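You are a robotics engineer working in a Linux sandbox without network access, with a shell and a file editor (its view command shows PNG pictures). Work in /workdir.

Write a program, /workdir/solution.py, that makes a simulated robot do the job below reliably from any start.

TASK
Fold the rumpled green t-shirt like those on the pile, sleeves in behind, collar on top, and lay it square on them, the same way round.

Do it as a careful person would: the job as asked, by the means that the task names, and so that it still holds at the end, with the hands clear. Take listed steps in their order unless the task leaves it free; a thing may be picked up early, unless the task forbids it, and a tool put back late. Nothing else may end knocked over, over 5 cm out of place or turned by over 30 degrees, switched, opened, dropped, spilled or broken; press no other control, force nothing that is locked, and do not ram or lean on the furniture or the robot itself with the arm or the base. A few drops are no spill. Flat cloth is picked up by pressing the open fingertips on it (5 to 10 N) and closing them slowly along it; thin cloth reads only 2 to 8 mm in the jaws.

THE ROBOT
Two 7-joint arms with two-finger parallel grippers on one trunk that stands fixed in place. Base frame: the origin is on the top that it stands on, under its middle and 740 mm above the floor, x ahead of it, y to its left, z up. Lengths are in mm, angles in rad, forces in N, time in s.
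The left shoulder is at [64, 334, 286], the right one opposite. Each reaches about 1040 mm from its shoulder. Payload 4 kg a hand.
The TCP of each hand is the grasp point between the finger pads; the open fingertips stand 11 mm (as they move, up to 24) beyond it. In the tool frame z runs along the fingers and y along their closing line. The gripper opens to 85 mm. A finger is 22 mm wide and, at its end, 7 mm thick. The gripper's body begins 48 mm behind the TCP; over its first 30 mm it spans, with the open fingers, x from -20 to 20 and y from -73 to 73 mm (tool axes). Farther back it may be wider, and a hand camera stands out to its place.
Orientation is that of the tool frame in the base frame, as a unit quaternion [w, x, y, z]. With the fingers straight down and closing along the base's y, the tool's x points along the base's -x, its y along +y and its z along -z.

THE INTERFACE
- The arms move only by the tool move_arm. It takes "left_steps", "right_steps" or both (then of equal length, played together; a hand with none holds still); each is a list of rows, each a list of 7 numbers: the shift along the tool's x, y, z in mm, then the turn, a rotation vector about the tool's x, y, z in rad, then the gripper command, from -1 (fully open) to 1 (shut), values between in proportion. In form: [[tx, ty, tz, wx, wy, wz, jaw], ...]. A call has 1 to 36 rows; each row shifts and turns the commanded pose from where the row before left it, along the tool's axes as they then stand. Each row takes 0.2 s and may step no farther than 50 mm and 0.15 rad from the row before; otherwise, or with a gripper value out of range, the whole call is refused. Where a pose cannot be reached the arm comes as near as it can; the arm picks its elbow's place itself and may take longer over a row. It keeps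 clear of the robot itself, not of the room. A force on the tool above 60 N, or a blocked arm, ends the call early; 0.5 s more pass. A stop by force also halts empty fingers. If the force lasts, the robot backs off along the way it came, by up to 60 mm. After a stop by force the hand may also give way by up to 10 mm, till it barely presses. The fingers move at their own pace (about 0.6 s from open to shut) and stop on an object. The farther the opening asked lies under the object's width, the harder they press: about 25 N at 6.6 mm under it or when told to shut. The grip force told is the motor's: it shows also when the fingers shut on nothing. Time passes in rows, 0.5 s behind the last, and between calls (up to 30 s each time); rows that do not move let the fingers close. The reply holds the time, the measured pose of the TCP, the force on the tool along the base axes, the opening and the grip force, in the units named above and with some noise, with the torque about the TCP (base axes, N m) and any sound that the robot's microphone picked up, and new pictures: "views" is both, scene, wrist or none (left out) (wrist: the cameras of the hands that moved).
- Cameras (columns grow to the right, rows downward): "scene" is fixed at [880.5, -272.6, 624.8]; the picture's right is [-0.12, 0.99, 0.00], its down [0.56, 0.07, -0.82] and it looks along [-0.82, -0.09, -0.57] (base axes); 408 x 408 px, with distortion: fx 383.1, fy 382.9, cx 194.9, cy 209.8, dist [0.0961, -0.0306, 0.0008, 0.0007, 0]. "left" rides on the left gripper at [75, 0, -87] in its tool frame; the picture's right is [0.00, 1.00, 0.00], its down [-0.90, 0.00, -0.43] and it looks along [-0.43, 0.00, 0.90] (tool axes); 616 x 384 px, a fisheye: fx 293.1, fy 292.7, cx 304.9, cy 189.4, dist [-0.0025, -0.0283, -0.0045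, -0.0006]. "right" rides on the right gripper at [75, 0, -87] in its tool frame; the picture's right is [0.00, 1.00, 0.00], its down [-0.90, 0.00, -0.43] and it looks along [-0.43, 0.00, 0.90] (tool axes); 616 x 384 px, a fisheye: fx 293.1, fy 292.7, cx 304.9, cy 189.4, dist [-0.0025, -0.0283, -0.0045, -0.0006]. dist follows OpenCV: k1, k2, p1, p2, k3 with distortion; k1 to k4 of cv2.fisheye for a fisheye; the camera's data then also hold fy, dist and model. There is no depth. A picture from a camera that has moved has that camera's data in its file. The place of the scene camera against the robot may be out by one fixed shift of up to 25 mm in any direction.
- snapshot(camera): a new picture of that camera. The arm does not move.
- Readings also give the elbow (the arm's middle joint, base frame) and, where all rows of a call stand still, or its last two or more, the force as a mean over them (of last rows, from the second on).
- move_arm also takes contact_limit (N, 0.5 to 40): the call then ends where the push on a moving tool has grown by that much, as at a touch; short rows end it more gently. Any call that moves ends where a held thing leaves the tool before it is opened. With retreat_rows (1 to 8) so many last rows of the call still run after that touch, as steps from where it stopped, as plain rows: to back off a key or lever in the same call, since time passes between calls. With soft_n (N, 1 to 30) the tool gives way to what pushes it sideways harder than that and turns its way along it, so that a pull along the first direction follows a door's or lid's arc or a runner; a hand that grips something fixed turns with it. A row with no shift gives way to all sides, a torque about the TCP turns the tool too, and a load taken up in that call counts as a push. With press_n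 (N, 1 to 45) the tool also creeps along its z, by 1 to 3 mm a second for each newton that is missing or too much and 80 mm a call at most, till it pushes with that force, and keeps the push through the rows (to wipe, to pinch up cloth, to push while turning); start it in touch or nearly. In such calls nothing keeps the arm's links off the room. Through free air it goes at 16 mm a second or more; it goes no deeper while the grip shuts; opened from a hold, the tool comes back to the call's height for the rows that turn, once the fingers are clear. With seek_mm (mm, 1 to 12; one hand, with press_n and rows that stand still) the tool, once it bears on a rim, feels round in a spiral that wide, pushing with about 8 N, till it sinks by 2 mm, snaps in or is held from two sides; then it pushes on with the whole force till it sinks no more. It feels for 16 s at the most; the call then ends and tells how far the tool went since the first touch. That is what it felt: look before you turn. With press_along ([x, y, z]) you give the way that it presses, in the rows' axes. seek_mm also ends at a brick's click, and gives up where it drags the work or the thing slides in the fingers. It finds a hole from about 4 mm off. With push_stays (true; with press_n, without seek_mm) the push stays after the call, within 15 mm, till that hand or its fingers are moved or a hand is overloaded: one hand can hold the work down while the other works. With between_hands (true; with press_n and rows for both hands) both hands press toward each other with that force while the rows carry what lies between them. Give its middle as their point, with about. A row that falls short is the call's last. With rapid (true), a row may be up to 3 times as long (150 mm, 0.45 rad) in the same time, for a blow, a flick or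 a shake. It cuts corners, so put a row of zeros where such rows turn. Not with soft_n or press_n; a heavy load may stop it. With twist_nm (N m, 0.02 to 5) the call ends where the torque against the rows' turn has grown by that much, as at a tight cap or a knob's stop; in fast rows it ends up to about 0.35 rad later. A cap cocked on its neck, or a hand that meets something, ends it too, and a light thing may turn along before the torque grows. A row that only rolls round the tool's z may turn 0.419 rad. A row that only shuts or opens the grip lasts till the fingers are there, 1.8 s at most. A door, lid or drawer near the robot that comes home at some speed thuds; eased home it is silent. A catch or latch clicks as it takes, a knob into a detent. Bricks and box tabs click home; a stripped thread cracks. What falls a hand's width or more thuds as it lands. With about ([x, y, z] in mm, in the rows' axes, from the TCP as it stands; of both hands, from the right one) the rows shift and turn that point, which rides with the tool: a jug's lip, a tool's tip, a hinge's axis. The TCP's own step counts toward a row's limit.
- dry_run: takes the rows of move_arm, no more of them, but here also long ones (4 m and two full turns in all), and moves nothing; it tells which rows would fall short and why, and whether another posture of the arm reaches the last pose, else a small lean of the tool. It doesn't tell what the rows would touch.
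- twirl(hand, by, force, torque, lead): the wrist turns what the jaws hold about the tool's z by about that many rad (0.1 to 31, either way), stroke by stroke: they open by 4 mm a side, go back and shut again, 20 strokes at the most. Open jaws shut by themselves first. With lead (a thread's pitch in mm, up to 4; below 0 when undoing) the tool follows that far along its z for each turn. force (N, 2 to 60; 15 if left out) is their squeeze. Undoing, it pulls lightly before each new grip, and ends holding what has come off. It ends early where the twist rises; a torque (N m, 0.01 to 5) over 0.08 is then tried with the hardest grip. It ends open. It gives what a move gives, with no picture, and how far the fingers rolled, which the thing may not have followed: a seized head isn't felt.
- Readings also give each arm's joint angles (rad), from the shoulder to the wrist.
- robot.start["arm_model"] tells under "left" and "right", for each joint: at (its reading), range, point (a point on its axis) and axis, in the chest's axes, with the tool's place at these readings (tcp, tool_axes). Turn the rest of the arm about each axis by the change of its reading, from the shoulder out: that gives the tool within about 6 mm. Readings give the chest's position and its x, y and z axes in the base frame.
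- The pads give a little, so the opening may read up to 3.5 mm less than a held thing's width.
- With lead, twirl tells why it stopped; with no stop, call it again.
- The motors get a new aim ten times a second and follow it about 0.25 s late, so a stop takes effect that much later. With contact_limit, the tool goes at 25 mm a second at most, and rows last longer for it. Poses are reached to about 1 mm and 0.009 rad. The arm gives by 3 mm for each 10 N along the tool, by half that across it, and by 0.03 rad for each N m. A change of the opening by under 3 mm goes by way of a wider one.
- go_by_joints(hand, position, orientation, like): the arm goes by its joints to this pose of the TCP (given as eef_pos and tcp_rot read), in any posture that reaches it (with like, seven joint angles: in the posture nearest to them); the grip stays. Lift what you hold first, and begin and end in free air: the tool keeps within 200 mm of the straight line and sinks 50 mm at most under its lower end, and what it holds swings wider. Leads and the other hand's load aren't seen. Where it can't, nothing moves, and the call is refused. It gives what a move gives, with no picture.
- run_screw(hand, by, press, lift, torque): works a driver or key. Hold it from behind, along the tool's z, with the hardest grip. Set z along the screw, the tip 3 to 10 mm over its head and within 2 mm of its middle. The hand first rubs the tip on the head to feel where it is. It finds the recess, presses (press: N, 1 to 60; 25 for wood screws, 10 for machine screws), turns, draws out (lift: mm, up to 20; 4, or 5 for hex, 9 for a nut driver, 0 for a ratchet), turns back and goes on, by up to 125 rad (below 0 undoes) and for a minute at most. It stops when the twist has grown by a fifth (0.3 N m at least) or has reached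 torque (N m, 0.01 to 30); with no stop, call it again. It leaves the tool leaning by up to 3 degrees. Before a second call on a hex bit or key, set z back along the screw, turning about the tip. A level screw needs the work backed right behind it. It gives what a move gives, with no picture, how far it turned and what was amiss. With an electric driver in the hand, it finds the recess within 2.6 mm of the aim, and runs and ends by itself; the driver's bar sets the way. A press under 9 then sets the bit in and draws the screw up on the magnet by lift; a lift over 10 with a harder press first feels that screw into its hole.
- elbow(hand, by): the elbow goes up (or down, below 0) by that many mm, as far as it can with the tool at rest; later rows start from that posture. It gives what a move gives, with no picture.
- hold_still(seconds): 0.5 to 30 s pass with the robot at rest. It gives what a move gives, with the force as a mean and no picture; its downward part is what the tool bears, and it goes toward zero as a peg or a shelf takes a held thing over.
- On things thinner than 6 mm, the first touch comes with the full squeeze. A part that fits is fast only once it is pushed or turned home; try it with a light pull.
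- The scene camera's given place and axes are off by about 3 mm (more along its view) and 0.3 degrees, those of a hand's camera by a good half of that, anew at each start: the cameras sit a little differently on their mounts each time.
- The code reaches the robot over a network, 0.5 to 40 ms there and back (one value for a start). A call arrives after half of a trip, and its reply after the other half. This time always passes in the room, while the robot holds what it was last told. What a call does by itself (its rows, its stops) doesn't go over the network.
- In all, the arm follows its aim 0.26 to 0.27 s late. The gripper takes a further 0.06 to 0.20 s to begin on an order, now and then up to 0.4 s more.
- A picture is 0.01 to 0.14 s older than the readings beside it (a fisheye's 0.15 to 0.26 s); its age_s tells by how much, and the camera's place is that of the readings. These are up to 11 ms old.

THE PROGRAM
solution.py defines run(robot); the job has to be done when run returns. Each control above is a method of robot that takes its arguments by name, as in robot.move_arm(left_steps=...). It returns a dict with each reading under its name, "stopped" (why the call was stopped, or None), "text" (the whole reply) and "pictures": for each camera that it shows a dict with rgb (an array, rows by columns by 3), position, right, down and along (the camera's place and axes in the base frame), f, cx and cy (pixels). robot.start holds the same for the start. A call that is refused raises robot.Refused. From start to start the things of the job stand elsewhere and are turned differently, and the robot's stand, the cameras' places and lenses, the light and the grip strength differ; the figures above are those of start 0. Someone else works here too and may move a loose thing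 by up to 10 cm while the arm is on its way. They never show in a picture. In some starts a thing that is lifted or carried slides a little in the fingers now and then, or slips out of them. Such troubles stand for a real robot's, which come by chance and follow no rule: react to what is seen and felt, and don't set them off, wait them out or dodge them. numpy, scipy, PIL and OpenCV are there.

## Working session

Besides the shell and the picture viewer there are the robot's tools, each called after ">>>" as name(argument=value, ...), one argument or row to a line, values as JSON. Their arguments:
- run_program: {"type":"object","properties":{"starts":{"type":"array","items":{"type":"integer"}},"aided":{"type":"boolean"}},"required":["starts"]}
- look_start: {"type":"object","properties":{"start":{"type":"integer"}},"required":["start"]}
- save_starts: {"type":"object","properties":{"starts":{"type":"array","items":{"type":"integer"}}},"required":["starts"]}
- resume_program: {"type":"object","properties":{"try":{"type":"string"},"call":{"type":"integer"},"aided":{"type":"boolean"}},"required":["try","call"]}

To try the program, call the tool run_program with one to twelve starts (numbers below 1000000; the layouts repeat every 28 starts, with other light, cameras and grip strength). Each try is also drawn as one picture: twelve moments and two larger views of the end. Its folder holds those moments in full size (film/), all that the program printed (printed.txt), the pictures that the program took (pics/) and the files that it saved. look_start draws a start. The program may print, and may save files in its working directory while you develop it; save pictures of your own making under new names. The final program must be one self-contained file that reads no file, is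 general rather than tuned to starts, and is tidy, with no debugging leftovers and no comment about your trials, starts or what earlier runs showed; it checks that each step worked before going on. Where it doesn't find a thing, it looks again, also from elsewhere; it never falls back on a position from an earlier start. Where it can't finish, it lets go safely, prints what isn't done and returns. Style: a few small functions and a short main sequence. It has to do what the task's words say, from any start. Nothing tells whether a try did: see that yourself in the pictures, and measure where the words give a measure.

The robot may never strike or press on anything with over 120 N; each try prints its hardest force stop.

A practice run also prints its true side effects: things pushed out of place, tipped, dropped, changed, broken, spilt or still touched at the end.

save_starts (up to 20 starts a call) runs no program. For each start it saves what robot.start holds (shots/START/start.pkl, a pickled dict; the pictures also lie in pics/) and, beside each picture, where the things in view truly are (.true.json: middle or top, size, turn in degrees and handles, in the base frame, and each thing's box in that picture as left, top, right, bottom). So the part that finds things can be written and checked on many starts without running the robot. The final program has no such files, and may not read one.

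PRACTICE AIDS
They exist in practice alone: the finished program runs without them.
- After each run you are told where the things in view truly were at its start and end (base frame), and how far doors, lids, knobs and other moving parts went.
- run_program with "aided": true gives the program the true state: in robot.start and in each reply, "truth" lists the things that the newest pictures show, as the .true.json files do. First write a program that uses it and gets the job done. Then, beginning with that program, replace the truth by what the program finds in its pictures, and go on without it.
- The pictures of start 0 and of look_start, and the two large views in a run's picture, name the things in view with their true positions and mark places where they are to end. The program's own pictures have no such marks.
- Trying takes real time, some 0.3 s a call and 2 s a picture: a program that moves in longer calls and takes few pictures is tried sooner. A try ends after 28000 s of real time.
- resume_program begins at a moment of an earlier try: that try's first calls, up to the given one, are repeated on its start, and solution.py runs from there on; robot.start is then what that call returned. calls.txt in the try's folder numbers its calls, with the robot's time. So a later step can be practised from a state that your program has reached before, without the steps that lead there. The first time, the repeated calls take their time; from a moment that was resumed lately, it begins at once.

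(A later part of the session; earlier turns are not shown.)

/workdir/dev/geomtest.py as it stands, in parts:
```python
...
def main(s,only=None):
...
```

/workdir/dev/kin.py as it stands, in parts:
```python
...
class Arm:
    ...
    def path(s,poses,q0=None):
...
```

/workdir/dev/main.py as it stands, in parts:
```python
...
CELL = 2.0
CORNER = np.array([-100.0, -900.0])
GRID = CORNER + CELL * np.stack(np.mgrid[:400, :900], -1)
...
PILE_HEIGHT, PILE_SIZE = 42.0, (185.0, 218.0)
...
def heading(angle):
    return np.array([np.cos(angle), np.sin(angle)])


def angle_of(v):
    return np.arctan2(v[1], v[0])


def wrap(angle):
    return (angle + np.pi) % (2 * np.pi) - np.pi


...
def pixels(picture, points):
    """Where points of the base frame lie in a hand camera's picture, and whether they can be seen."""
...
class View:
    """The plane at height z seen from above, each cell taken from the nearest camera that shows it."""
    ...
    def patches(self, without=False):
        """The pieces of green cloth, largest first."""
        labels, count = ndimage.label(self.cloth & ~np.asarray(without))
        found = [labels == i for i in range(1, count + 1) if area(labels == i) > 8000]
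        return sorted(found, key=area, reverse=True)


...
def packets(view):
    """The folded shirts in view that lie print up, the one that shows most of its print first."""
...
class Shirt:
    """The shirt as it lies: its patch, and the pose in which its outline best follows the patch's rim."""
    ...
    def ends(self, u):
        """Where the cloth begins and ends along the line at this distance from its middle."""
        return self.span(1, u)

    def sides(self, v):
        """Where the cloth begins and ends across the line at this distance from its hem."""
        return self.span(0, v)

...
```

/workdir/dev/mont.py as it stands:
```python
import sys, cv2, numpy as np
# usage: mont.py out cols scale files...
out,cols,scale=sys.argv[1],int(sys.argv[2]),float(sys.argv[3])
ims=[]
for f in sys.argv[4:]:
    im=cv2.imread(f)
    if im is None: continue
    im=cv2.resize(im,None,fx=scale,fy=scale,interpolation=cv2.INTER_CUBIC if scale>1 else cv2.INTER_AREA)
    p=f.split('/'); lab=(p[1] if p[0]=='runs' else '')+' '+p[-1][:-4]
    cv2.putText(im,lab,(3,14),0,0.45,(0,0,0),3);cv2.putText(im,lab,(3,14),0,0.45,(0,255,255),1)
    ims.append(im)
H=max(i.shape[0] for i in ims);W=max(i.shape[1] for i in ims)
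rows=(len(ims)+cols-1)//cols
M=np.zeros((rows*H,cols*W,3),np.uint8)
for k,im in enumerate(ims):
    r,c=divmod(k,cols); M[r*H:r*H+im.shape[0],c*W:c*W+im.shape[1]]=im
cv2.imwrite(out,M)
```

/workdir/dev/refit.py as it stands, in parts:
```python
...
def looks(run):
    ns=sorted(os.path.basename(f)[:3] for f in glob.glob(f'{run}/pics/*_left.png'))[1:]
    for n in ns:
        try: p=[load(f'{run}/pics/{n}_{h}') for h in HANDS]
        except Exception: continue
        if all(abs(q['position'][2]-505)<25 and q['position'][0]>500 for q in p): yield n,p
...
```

View /tmp/e.png

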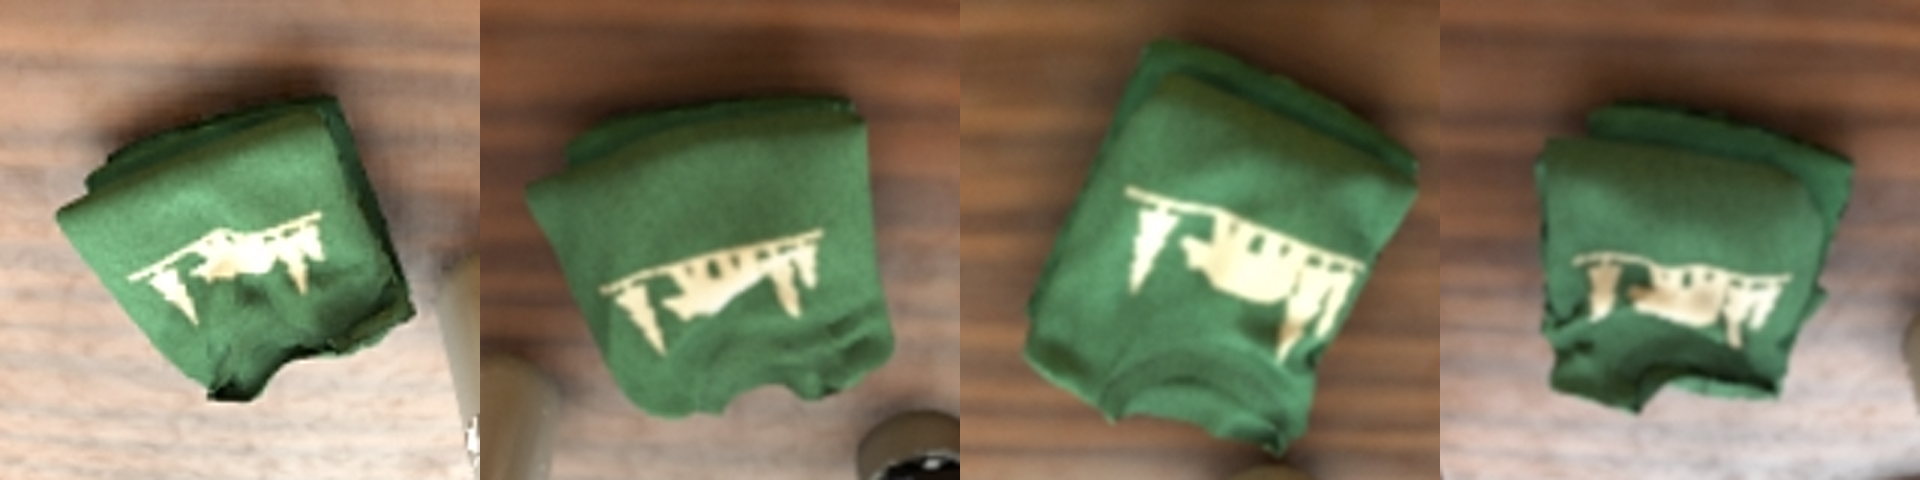

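```bash
cd /workdir && python3 dev/mont.py /tmp/m.png 4 0.75 runs/029_start60/pics/10{5,6,7,8,9}_left.png runs/029_start60/pics/10{5,6,9}_right.png runs/029_start54/pics/1{48,49,50,51}_left.png runs/029_start54/pics/1{48,49,50,51}_right.png
```

```text
(no output)
```

View /tmp/m.png

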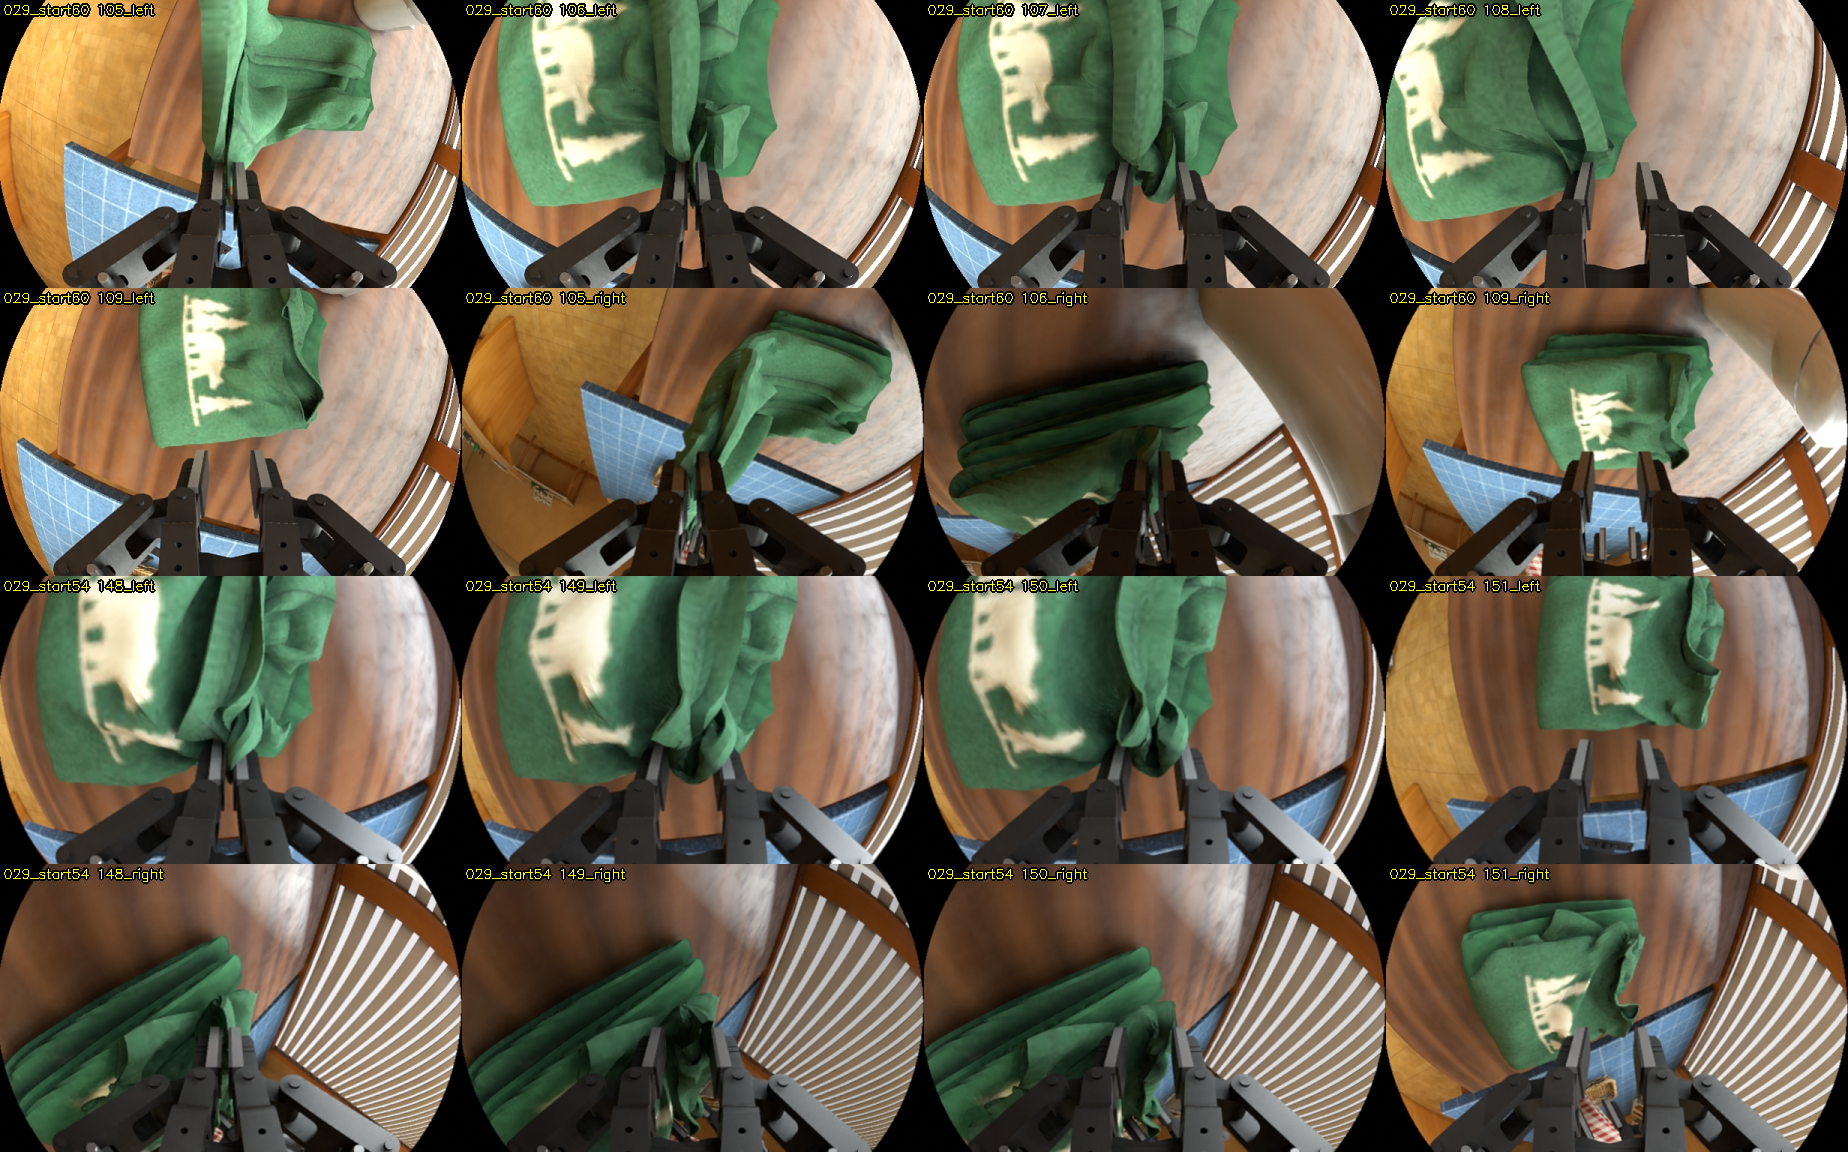

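```bash
cd /workdir && cat dev/geomtest.py; cat dev/gt.sh; cat dev/fake.py | head -120; grep -h "SQUARE" -B1 runs/02[5-9]*/printed.txt | head -40
```

```text
# runs the motion functions on the Fake robot with ideal shirts, for all layouts; reports clearances
import sys,glob,json,pickle; sys.path.insert(0,'/workdir/dev')
from fake import *
exec(open('/workdir/dev/main.py').read())
np.set_printoptions(precision=2,suppress=True,linewidth=200)
FRONT={4:387,24:437,26:437}
WALL={**{s:-470 for s in range(28)},**{s:-420 for s in (1,4,15,21,24,26)},10:-570,0:-670,13:-670,**{s:-770 for s in (6,8,12,16,17,20,25)}}
def truth(s):
    T={}
    for f in glob.glob(f'/workdir/shots/{s}/pics/*.true.json'):
        for t in json.load(open(f))['things']: T[(t['name'],round(t['centre'][2]/20) if 'fold' in t['name'] else 0)]=t
    return T
PILES={1:(310,429,10),2:(327,453,11),3:(307,368,-25),4:(135,515,21),5:(286,414,10),6:(222,158,10),7:(315,450,-8),8:(226,149,5),9:(288,501,19),10:(292,341,-24),11:(334,398,6),12:(283,143,-27),13:(260,132,-4),14:(280,446,28),15:(295,402,4),16:(255,128,14),17:(340,76,-6),18:(279,445,-1),19:(292,473,11),20:(237,117,-24),21:(238,542,-15),22:(305,362,-21),23:(292,416,-10),24:(231,522,28),25:(236,87,-22),26:(168,536,-18),27:(288,416,32),0:(257,152,11)}
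def poly(points):
    m=np.zeros(GRID.shape[:2],np.uint8); cv2.fillPoly(m,[np.rint((np.array(points)-CORNER)/CELL)[:,::-1].astype(np.int32)],1); return m>0
class V: pale=np.zeros(GRID.shape[:2],bool)
_Shirt=Shirt
def Shirt(v,p,f,front=999): return _Shirt(v,p,f,front)
def segd(a,b,c,d):
    t=np.linspace(0,1,14)[:,None]; return np.linalg.norm((a+t*(b-a))[:,None]-(c+t*(d-c))[None],axis=-1).min()
def body(h,q):
    x,R,P,_=ARM[h].fk(q); w=x-310*R[:,2]
    return dict(base=(SHOULDER[h]*(1,1,0),SHOULDER[h]),up=(SHOULDER[h],P[3]),fore=(P[3],w),hand=(w,x-70*R[:,2])),x+R@(75,0,-87),x+R@(-45,0,-100),x,R,w,P[3]
def report(name,F,i0,wall):
    tr=F.trace[i0:]; aa=(1e9,''); cam=1e9; wl=(1e9,''); pole=1e9; jm=0; own=1e9
    for t in tr:
        L,Rr=body('left',t['left']),body('right',t['right'])
        for k,a in L[0].items():
            for m,b in Rr[0].items(): aa=min(aa,(segd(*a,*b),k+'-'+m))
        for A,B in ((L,Rr),(Rr,L)):
            cam=min(cam,np.linalg.norm(A[1]-B[2])-40,np.linalg.norm(A[1]-B[1])-50,segd(A[1],A[1],*B[0]['hand'])-65)
            for k in ('fore','hand'): pole=min(pole,segd(*A[0][k],np.zeros(3),np.array([0,0,900.])))
            own=min(own,segd(*A[0]['hand'],*A[0]['base']),segd(A[1],A[1],*A[0]['base'])+20)
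        wl=min(wl,(Rr[5][1]-50-wall,'wr'),(Rr[6][1]-55-wall,'el'),(Rr[1][1]-25-wall,'ca'),(Rr[3][1]-40-wall,'tc'))
    ex=min(body('left',t['left'])[6][0] for t in tr); q=np.array([[t[h] for h in HANDS] for t in tr])
    print('  %-15s n%3d arm %4.0f %-10s cam %4.0f wall %4.0f %s pole %4.0f own %4.0f ex %4.0f q6 %.2f L q3 %.1f q7 %.1f..%.1f  R q3 %.1f q7 %.1f..%.1f'%(name,len(tr),aa[0],aa[1],cam,*wl,pole,own,ex,abs(q[:,:,5]).max(),abs(q[:,0,2]).max(),q[:,0,6].min(),q[:,0,6].max(),abs(q[:,1,2]).max(),q[:,1,6].min(),q[:,1,6].max()))
def shirt_at(folds,x,y,a=0):
    return Shirt(V,poly(np.array([x,y])+outline(folds)@axes(np.pi/2+a)),folds)
_Table=Table
PILES.update({4:(143,523,21),21:(242,550,-15),24:(241,527,28),26:(170,540,-14),10:(294,345,-22),14:(284,450,28),25:(241,87,-18)})
def main(s,only=None):
    global Table,lies_square
    S=pickle.load(open(f'/workdir/shots/{s}/start.pkl','rb'))
    F=Fake({h:S[h+'_joint angles'] for h in HANDS}); mv=F.move_arm
    def move(**kw):
        if 'contact_limit' in kw: kw={k:v[:1] if k.endswith('steps') else v for k,v in kw.items()}
        return mv(**kw)
    F.move_arm=move; A=Arms(F)
    x,y,a=PILES[s]; d=axes(np.radians(a)); pile=Packet(np.array([x,y],float),-d[0],None,poly((x,y)+np.array([(110,94),(110,-94),(-110,-94),(-110,94)])@d),None)
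    T=_Table.__new__(_Table); T.front,T.wall=FRONT.get(s,487),WALL[s]; T.near=max(T.front-350,75.); T.set_pile(pile); T.follow_pile=lambda p:True
    def Table(p): pass
    def lies_square(arms,table): return look_at_pile(arms,table)
    print(s,PILES[s],T.front,T.wall,T.y)
    heap=[t for (n,_),t in truth(s).items() if 'fold' not in n][0]['centre']
    fy=max(min(T.y,-160),T.wall+310)
    lx=max(T.front-312,95); rx=max(lx+10,160); sk=(rx-lx-10)/390
    steps=[('survey',lambda:survey(A)),
      ('drag_out',lambda:drag_out(A,T,Shirt(V,poly(np.array(heap[:2])+[(100,-50),(70,70),(-80,108),(-60,-90)]),0),np.array(heap[:2])-(0,30))),
      ('drag_back',lambda:drag_back(A,T,Shirt(V,poly(np.array([T.front-180,T.end+20])+[(20,0),(150,-280),(80,-460),(-50,-280),(-20,0)]),0),(T.front-180,T.end))),
      ('open_out',lambda:open_out(A,T,Shirt(V,poly(np.array([T.front-180,max(T.end-550,T.wall+150)-25])+[(20,0),(150,280),(80,480),(-50,280),(-20,0)]),0))),
      ('shift',lambda:shift_grip(A,T,Shirt(V,poly(np.array([max(T.near,115),T.y if T.near>115 else 0])+[(-5,235),(25,245),(170,-120),(60,-240),(25,-235)]),0))),
      ('turn_over',lambda:turn_over(A,T,shirt_at(0,T.near+150,T.y-215))),
      ('near',lambda:fold_near_side(A,T,shirt_at(0,T.near+150,T.y-215))),
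      ('far',lambda:fold_far_side(A,T,shirt_at(1,rx+66,fy-220+sk*90,sk))),
      ('pile',lambda:lay_on_pile(A,T,shirt_at(2,rx+66,fy-220+sk*90,sk))),
      ('back',lambda:(make_room(A,T,'left',T.y),pinch(A,{'left':Grip(pile.middle,Y[:2],60,0)},level=47),draw_out(A,T,'left')))]
    for name,f in steps:
        if only and name not in only+['survey']: continue
        i0=len(F.trace)
        try:
            if name not in('survey','end'): look(A,T.y+150,T.y-150)
            f()
        except Trouble as e:
            print('   TROUBLE',name,A.state['text'].strip(),A.pos('left'),A.pos('right'),F.q); A.opening={h:85 for h in HANDS}
        report(name,F,i0,T.wall)
    return F
if __name__=='__main__':
    only=[a for a in sys.argv[1:] if not a.isdigit()]
    for s in map(int,[a for a in sys.argv[1:] if a.isdigit()]): main(s,only)
#!/bin/bash
cd /workdir; (python3 dev/geomtest.py $1 $(seq 0 13) > /tmp/g1.txt & python3 dev/geomtest.py $1 $(seq 14 27) > /tmp/g2.txt; wait; cat /tmp/g1.txt /tmp/g2.txt | grep -v survey | cut -c1-150 | awk '/^[0-9]/{h=$0; gsub(/ /,"",h); h=$1" "$2$3$4; next}{print h, $0}')
import sys, glob, numpy as np
sys.path.insert(0,'/workdir/dev')
from kin import ARM, Rot
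from geo import load
H=('left','right')
def ik(A,p,R,q,w=300.,lam=2e-3,W=np.ones(7),bias=0.0):
    q=np.array(q,float)
    for _ in range(30):
        x,X,P,Z=A.fk(q)
        e=np.r_[(p-x)/w,Rot.from_matrix(R@X.T).as_rotvec()]
        if np.abs(e).max()<1e-3: break
        J=np.vstack([np.cross(Z,x-P).T/w,Z.T]); free=np.ones(7)
        for k in range(3):
            Jf=J*free*W
            dq=free*W*(Jf.T@np.linalg.solve(Jf@Jf.T+lam*np.eye(6),e))
            hit=((q+dq<A.rng[:,0])&(q<=A.rng[:,0]+1e-6))|((q+dq>A.rng[:,1])&(q>=A.rng[:,1]-1e-6))
            if not (hit&(free>0)).any(): break
            free=free*~hit
        dq*=min(1,0.2/max(np.abs(dq).max(),1e-9)); q=np.clip(q+dq,A.rng[:,0],A.rng[:,1])
    x,X=A.fk(q)[:2]
    return q,np.linalg.norm(p-x),Rot.from_matrix(R@X.T).magnitude()
class Fake:
    class Refused(Exception): pass
    def __init__(s,q,pics=None,**kw):
        s.q={h:np.array(q[h],float) for h in H}; s.w={h:85. for h in H}; s.clock=0; s.kw=kw; s.trace=[]
        s.pics={c:sorted(glob.glob(f'{pics}/*_{c}.png'))[1:] for c in H+('scene',)} if pics else None
        s.start=s.reply()
    def pic(s,c): return load(s.pics[c].pop(0)[:-4]) if s.pics and s.pics[c] else None
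    def reply(s,cams=(),text=''):
        d=dict(clock=s.clock,stopped=None,text=text,pictures={c:s.pic(c) for c in cams})
        for h in H:
            x,X,P,Z=ARM[h].fk(s.q[h])
            d.update({h+'_eef_pos':x,h+'_tcp_rot':np.roll(Rot.from_matrix(X).as_quat(),1),h+'_gripper_width':max(s.w[h],5),h+'_ft_force':np.zeros(3),h+'_joint angles':s.q[h].copy(),h+'_elbow':P[3]})
        return d
    def snapshot(s,camera): return s.reply([camera])
    def go_by_joints(s,hand,position,orientation,like):
        q0=s.q[hand]; q1=ik(ARM[hand],np.array(position,float),Rot.from_quat(np.roll(orientation,-1)).as_matrix(),like)[0]; s.clock+=4
        for f in np.linspace(0,1,8): s.q[hand]=q0+f*(q1-q0); s.trace.append({h:s.q[h].copy() for h in H})
        return s.reply()
    def elbow(s,hand,by):
        A=ARM[hand]; q=s.q[hand]; p,R=A.fk(q)[:2]
        for _ in range(80):
            x,X,P,Z=A.fk(q); J=np.vstack([np.cross(Z,x-P).T/300,Z.T]); n=np.linalg.svd(J)[2][-1]
            c=[ik(A,p,R,q+d*n) for d in (0.06,-0.06)]; c=[k for k in c if k[1]<2 and k[2]<0.01]
            if not c: break
            b=max(c,key=lambda k:A.fk(k[0])[2][3][2])[0]
            if A.fk(b)[2][3][2]<P[3][2]+0.05: break
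            q=b; s.q[hand]=q; s.trace.append({h:s.q[h].copy() for h in H})
        return s.reply()
    def move_arm(s,left_steps=None,right_steps=None,views=None,**opt):
        rows={h:r for h,r in zip(H,(left_steps,right_steps)) if r}; cmd={h:ARM[h].fk(s.q[h])[:2] for h in rows}; text=''
        n=len(next(iter(rows.values()))); assert 1<=n<=36
        for i in range(n):
            for h in rows:
                r=np.array(rows[h][i]); p,R=cmd[h]
                assert np.linalg.norm(r[:3])<=50 and np.linalg.norm(r[3:6])<=0.15 and abs(r[6])<=1+1e-9, r
                for f in (0.5,1):
                    c=(p+R@r[:3]*f,R@Rot.from_rotvec(r[3:6]*f).as_matrix()); s.q[h],e,a=ik(ARM[h],*c,s.q[h],**s.kw)
                cmd[h]=c; s.w[h]=(1-r[6])*42.5
                if e>8 or a>0.06: text+=f'{h} out of reach row {i} {e:.0f} {a:.2f}\n'
            s.trace.append({h:s.q[h].copy() for h in H}); s.clock+=0.2
            if text: break
        s.clock+=0.5
        return s.reply({'wrist':list(rows),'both':list(rows)+['scene'],'scene':['scene']}.get(views,()),text)
if __name__=='__main__':
    import os,re,runpy
    for run in sys.argv[1:]:
        d=os.path.abspath(run); os.makedirs('/tmp/fk',exist_ok=True); os.chdir('/tmp/fk')
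        g=runpy.run_path(d+'/solution.py'); Rd=g['down']()
        q={'left':ik(ARM['left'],np.array([370,-102,440]),Rd,[0.9,0.6,-0.2,0.7,0.1,1.9,-1.])[0],'right':ik(ARM['right'],np.array([370,-400,447]),Rd,[0.5,0,0.7,1.4,0,1.7,0.2])[0]}
        g['run'](Fake(q,d+'/pics'))
        for a,b in zip([l for l in open(d+'/moves.txt') if l[0]!=' '],[l for l in open('moves.txt') if l[0]!=' ']):
            print(a.split()[0],' | '.join(x+' / '+y for x,y in zip(re.findall(r'q\[(.*?)\]',a),re.findall(r'q\[(.*?)\]',b))))
        os.chdir('/workdir')
[118] v11_pile [299. 406.] out 180.0 [196. 230.] print [294.3 405. ] 4472
SQUARE False
--
[118] v11_pile [244.5 125.7] out 164.9 [184. 245.] print [215.7 123.7] 3880
SQUARE False
--
[108] v11_pile [250.4 160.2] out -175.3 [211.7 261.3] print [235.8 188.4] 3240
SQUARE False
--
[120] v12_pile [257.5 556.5] out -10.2 [186.1 224.4] print [261.9 534.2] 2664
SQUARE True
--
[110] v11_pile [240.2 522.2] out 25.6 [181.6 237.9] print [243.8 522. ] 5264
SQUARE True
--
[123] v13_pile [169.  544.7] out 176.4 [189. 255.] print [154.6 543. ] 5024
SQUARE True
--
[87] v10_pile [146. 522.] out 26.6 [198.6 236.1] print [150.3 529.1] 3804
SQUARE True
--
[144] v14_pile [224.2 160.6] out -168.4 [197.3 227.1] print [217.5 161.4] 4536
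SQUARE True
--
[108] v11_pile [300.1 376.5] out -18.0 [185.7 237.3] print [300.  348.6] 4684
SQUARE True
```

```bash
cd /workdir && sed -n 83,95p runs/029_start54/moves.txt | cut -c1-240; cat runs/029_start54/pics/155_left.json; ls dev
```

```text
83 go_by 0 rt5 t265.8  l [338 123 134] w84.9 F[-0.5  0.4 -0.3] q[ 0.6  0.3 -0.1  2.1  0.   0.7  1. ] e[180 256 681]
84 go_by 0 rt4 t270.1  r [ 309 -251  134] w84.9 F[-0.3  0.4  0.5] q[ 0.2  0.2 -0.   2.4 -0.2  0.6 -0.1] e[ 133 -322  699]
85 move_ 3 rt5 t271.4  l [339 123  29] w44.2 F[ 0.1 -0.1 -0.2] q[ 0.6  0.6 -0.   2.2  0.   0.4  1. ] e[254 197 634] r [ 311 -250   32] w44.4 F[ 0.6  0.2 -0.5] q[ 0.1  0.5 -0.1  2.4 -0.3  0.2 -0. ] e[ 273 -312  648]
86 move_ 13 rt29 t274.5  l [339 122  26] w3.4 F[-1.1 -1.1  7.1] q[ 0.6  0.6 -0.   2.2  0.   0.3  1. ] e[258 196 632] r [ 312 -229   26] w5.6 F[-0.5 -2.6  6.6] q[ 0.2  0.6 -0.1  2.4 -0.3  0.1 -0.1] e[ 279 -297  645]
87 move_ 10 rt26 t277.0  l [408  63 401] w3.4 F[-0.1 -0.4 -0.5] q[ 0.6  0.3 -0.   1.2  0.   1.7  1. ] e[164 256 688] r [ 410 -278  403] w2.7 F[ 0.2 -0.5 -1.2] q[ 0.2  0.1  0.1  1.5 -0.1  1.6 -0.1] e[  97 -330  703]
88 move_ 35 rt24 t279.6 STOP stopped in row 10 (right hand): the force on the tool changed by as mu l [412  87 401] w3.4 F[ 0.4 -2.2 -0.2] q[ 0.6  0.3 -0.   1.2  0.   1.6  1.1] e[161 271 691] r [ 409 -300  402] w2.7 F[-0.3  1.8 -0.4] q[ 0.1
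89 move_ 15 rt38 t283.3  l [129  86  35] w3.4 F[ 0.8 -2.8  0.4] q[ 1.2  0.5 -0.   2.4  0.   0.2  0.4] e[136 134 653] r [ 172 -298   34] w2.7 F[0.1 2.  0.9] q[ 0.1  0.7  0.1  2.4 -0.2  0.6  0.1] e[ 328 -321  608]
90 move_ 2 rt12 t284.6  l [129  87  35] w26.6 F[1.  1.2 0.1] q[ 1.2  0.5 -0.   2.4  0.   0.2  0.4] e[132 140 653] r [ 173 -298   33] w26.4 F[0.2 0.2 0. ] q[ 0.1  0.7  0.1  2.4 -0.2  0.6  0.1] e[ 329 -323  608]
91 move_ 3 rt9 t286.1  l [101  86 126] w26.6 F[-0.3 -0.8  0. ] q[ 1.4  0.2  0.   2.4 -0.   0.6  0.3] e[ 76 253 699] r [ 169 -298  120] w26.4 F[-0.3 -0.9 -0.4] q[ 0.1  0.3  0.1  2.4 -0.2  0.9  0. ] e[ 190 -323  683]
92 go_by 0 rt3 t290.5  l [443  91 424] w26.6 F[ 0.1 -0.5 -0.2] q[ 0.5  0.4  0.   0.9 -0.1  1.9 -0.5] e[214 248 669]
93 go_by 0 rt3 t294.6  r [ 443 -209  424] w26.4 F[-0.3  0.4  0.3] q[ 0.3  0.3  0.   1.1 -0.   1.8 -0.3] e[ 182 -300  688]
94 move_ 2 rt4 t295.9  l [443  90 424] w85.3 F[ 0.9 -0.9  0.2] q[ 0.5  0.4  0.   0.9 -0.1  1.9 -0.5] e[214 248 669] r [ 443 -210  424] w84.9 F[ 0.4 -0.5 -0.4] q[ 0.3  0.3  0.   1.1 -0.   1.8 -0.3] e[ 181 -302  687]
95 go_by 0 rt5 t302.6  r [ 344 -268  134] w84.9 F[ 0.7 -0.2  0. ] q[ 0.2  0.3 -0.   2.2 -0.   0.8  1.4] e[ 183 -314  687]
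{"position": [528.3, 539.9, 501.0], "right": [0.003, -1.0, -0.0032], "down": [-0.8439, -0.0042, 0.5364], "along": [-0.5364, 0.0011, -0.8439], "f": 293.1, "cx": 304.9, "cy": 189.4, "fy": 292.7, "dist": [-0.0025, -0.0283, -0.0045, -0.0006], "model": "fisheye", "age_s": 0.185}base.py
dbg.py
e1.py
e10.py
e11.py
e2.py
e3.py
e4.py
e5.py
e6.py
e7.py
e8.py
e9.py
fake.py
geo.py
geomtest.py
gt.sh
k1.py
kin.py
m.py
m_a.png
m_b.png
main.py
main_023.py
main_024.py
main_026.py
main_028.py
main_029.py
mk.sh
mont.py
old
p1_motion.py
p2_vision.py
p3_shape.py
percall.py
r1.py
refit.py
sh1.py
short.py
t1.py
t2.py
t3.py
v.png
z1.py
```

```bash
cd /workdir && cat > dev/ev.py <<'E'
# final packets in the pile's frame: before | after ; python3 dev/ev.py out.png runs...
import sys,glob,json; sys.path.insert(0,'/workdir/dev')
exec(open('/workdir/dev/main.py').read())
def load(f):
    d=json.load(open(f[:-4]+'.json')); d={k:np.array(v) if isinstance(v,list) else v for k,v in d.items()}; d['rgb']=cv2.imread(f)[...,::-1].copy(); return d
def ortho(p,mid,ang,z,R=170,k=1.2):
    g=np.stack(np.mgrid[-R:R:1/k,-R:R:1/k],-1); P=mid+g[...,:1]*heading(ang)+g[...,1:]*heading(ang+np.pi/2)
    u,v,s=pixels(p,np.dstack([P,np.full(P.shape[:2],z)])); return cv2.remap(p['rgb'],u,v,cv2.INTER_CUBIC)
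def ax(p): return angle_of(np.linalg.eigh(np.cov(p.T))[1][:,1])
tiles=[]
for r in sys.argv[2:]:
    fs=[f for f in sorted(glob.glob(r+'/pics/*_left.png'))]
    hi=[f for f in fs if abs(json.load(open(f[:-4]+'.json'))['position'][2]-501)<6 and json.load(open(f[:-4]+'.json'))['along'][0]<-0.5]
    a,b=load(hi[-2]),load(hi[-1])
    pile=packets(View([a],PILE_HEIGHT))[0]; tops=packets(View([b],PILE_HEIGHT+25))
    ang=angle_of(-pile.toward_collar); A=np.array([heading(ang),heading(ang+np.pi/2)])
    if tops:
        top=tops[0]
        print(r[5:],'turn %.1f'%np.degrees(wrap(2*(ax(top.print)-ax(pile.print)))/2),'pile print turn %.1f'%np.degrees(wrap(2*(ax(pile.print)-ang-np.pi/2))/2),'print shift',((top.print.mean(0)-pile.print.mean(0))@A.T).round(),'extent',[np.percentile((GRID[p.patch]-pile.middle)@A.T,[0.5,99.5],axis=0).T.round().tolist() for p in (pile,top)],len(top.print)/len(pile.print))
    ims=[ortho(a,pile.middle,ang,PILE_HEIGHT),ortho(b,pile.middle,ang,PILE_HEIGHT+22)]
    for im in ims: cv2.rectangle(im,(int((170-94)*1.2),int((170-114)*1.2)),(int((170+94)*1.2),int((170+114)*1.2)),(255,0,255),1)
    t=np.vstack(ims).copy(); cv2.putText(t,r[5:],(4,14),0,0.5,(255,255,0),1); tiles.append(t)
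cv2.imwrite(sys.argv[1],np.hstack(tiles)[...,::-1])
E
python3 dev/ev.py /tmp/e.png runs/028_start49 runs/028_start52 runs/029_start{60,62,87,54}
```

```text
028_start49 turn 9.8 pile print turn -0.8 print shift [2. 2.] extent [[[-103.0, 106.0], [-88.0, 88.0]], [[-94.0, 118.0], [-80.0, 94.0]]] 0.832258064516129
028_start52 turn 10.5 pile print turn -0.6 print shift [-21.  -1.] extent [[[-102.0, 106.0], [-90.0, 90.0]], [[-111.0, 113.0], [-94.0, 81.0]]] 1.1101398601398602
029_start60 turn 4.5 pile print turn -0.8 print shift [-4.  9.] extent [[[-103.0, 106.0], [-89.0, 88.0]], [[-107.0, 119.0], [-91.0, 97.0]]] 0.8193091231178034
029_start62 turn 10.1 pile print turn -0.6 print shift [-20.  14.] extent [[[-102.0, 105.0], [-88.0, 87.0]], [[-101.0, 116.0], [-89.0, 100.0]]] 0.8963562753036437
029_start87 turn 0.5 pile print turn 0.2 print shift [-13.  -6.] extent [[[-103.0, 106.0], [-88.0, 88.0]], [[-112.0, 110.0], [-89.0, 87.0]]] 1.0501392757660166
029_start54 turn 4.3 pile print turn -1.4 print shift [-31.  10.] extent [[[-104.0, 107.0], [-87.0, 87.0]], [[-120.0, 120.0], [-81.0, 103.0]]] 1.040677966101695
```

View /tmp/e.png

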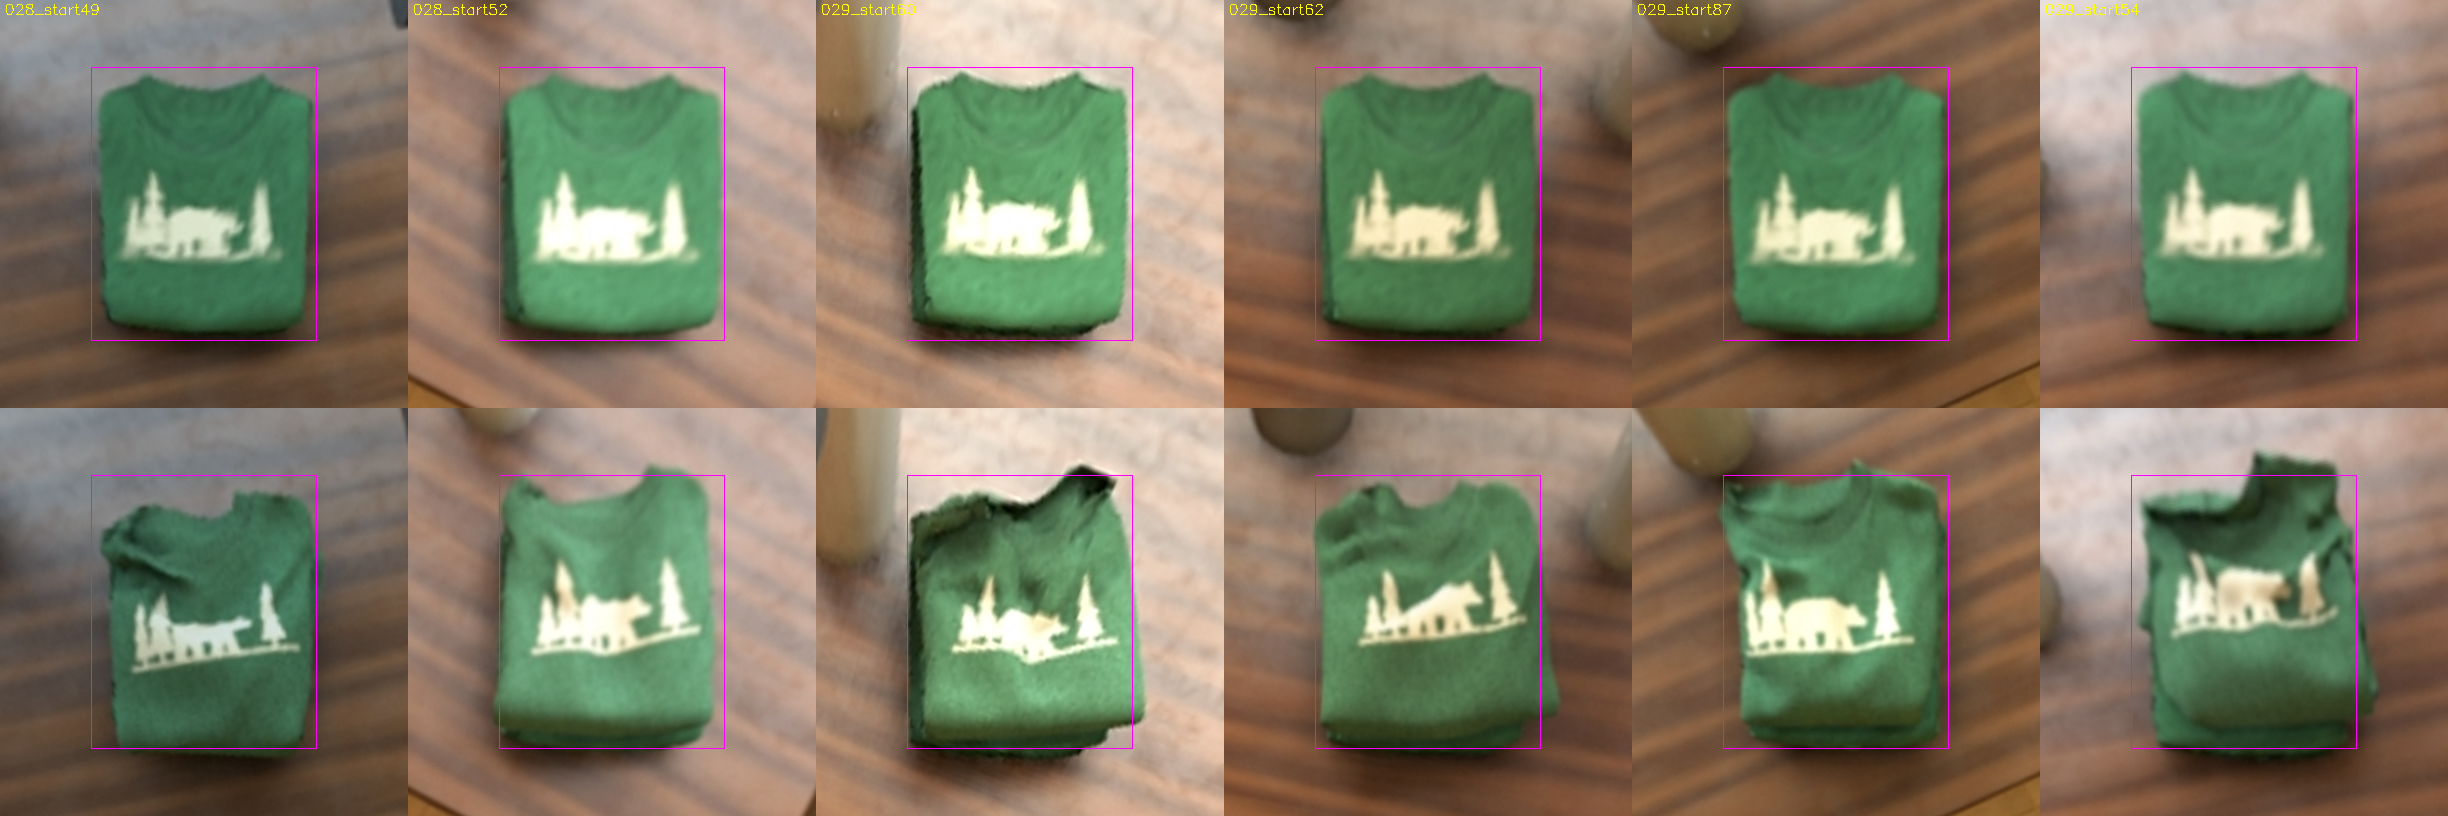

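```bash
cd /workdir && cat > dev/ev2.py <<'E'
import sys,glob,json; sys.path.insert(0,'/workdir/dev')
exec(open('/workdir/dev/main.py').read())
def load(f):
    d=json.load(open(f[:-4]+'.json')); d={k:np.array(v) if isinstance(v,list) else v for k,v in d.items()}; d['rgb']=cv2.imread(f)[...,::-1].copy(); return d
_outline=outline
def farfit(view,patch):
    global outline
    def outline(f):
        p=_outline(0); return p[(p[:,1]>-55)]
    s=Shirt(view,patch,1,999); outline=_outline; return s
def tile(pics,s,k=1.0):
    v,u=np.meshgrid(np.arange(-40,480,1/k),np.arange(-170,270,1/k)); P=s.origin+v[...,None]*s.along+u[...,None]*s.across
    im=cv2.remap(View(pics).rgb,((P[...,1]-CORNER[1])/CELL).astype('f'),((P[...,0]-CORNER[0])/CELL).astype('f'),cv2.INTER_CUBIC)
    for uu in (-90,0,90): im[int((170+uu)*k),::4]=(255,0,255)
    return im
tiles=[]
for r in sys.argv[2:]:
    fs=[f for f in sorted(glob.glob(r+'/pics/*_left.png'))]
    hi=[f for f in fs if abs(json.load(open(f[:-4]+'.json'))['position'][2]-501)<6 and json.load(open(f[:-4]+'.json'))['along'][0]<-0.5]
    P=[[load(f),load(f.replace('left','right'))] for f in hi[-5:-2]]
    V=[View(p) for p in P]; pa=[min(v.patches(),key=lambda p:GRID[p][:,1].mean()) for v in V]
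    s0=Shirt(V[0],pa[0],0,999); s1=farfit(V[1],pa[1]); vs=(40,130,220,300,370)
    print(r[5:],'miss %.1f ang %.0f'%(s1.miss,np.degrees(s1.angle)),'near',[int(s1.sides(v)[0]) for v in vs],end=' ')
    s1.patch=pa[2]; print('strip',[tuple(map(int,s1.sides(v))) for v in vs],'ends',[int(s1.ends(u)[1]) for u in (-75,75)])
    t=np.vstack([tile(P[0],s0),tile(P[1],s1),tile(P[2],s1)]); cv2.putText(t,r[5:],(4,14),0,0.5,(255,255,0),1); tiles.append(t)
cv2.imwrite(sys.argv[1],cv2.resize(np.hstack(tiles)[...,::-1],None,fx=0.65,fy=0.65,interpolation=cv2.INTER_AREA))
E
python3 dev/ev2.py /tmp/e.png runs/028_start49 runs/028_start52 runs/029_start{60,62,87,54}
```

```text
028_start49 miss 4.1 ang 84 near [-81, -89, -94, -108, -117] strip [(-78, 99), (-89, 84), (-96, 71), (-108, 71), (-115, 70)] ends [429, 417]
028_start52 miss 4.7 ang 82 near [-46, -71, -92, -106, -120] strip [(-48, 119), (-81, 105), (-98, 84), (-115, 70), (-120, 56)] ends [426, 305]
029_start60 miss 4.7 ang 97 near [-77, -83, -84, -92, -97] strip [(-75, 82), (-82, 88), (-85, 86), (-92, 85), (-97, 90)] ends [422, 420]Traceback (most recent call last):
  File "/workdir/dev/ev2.py", line 22, in <module>
    s0=Shirt(V[0],pa[0],0,999); s1=farfit(V[1],pa[1]); vs=(40,130,220,300,370)
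                                          ~^^^
IndexError: list index out of range
```

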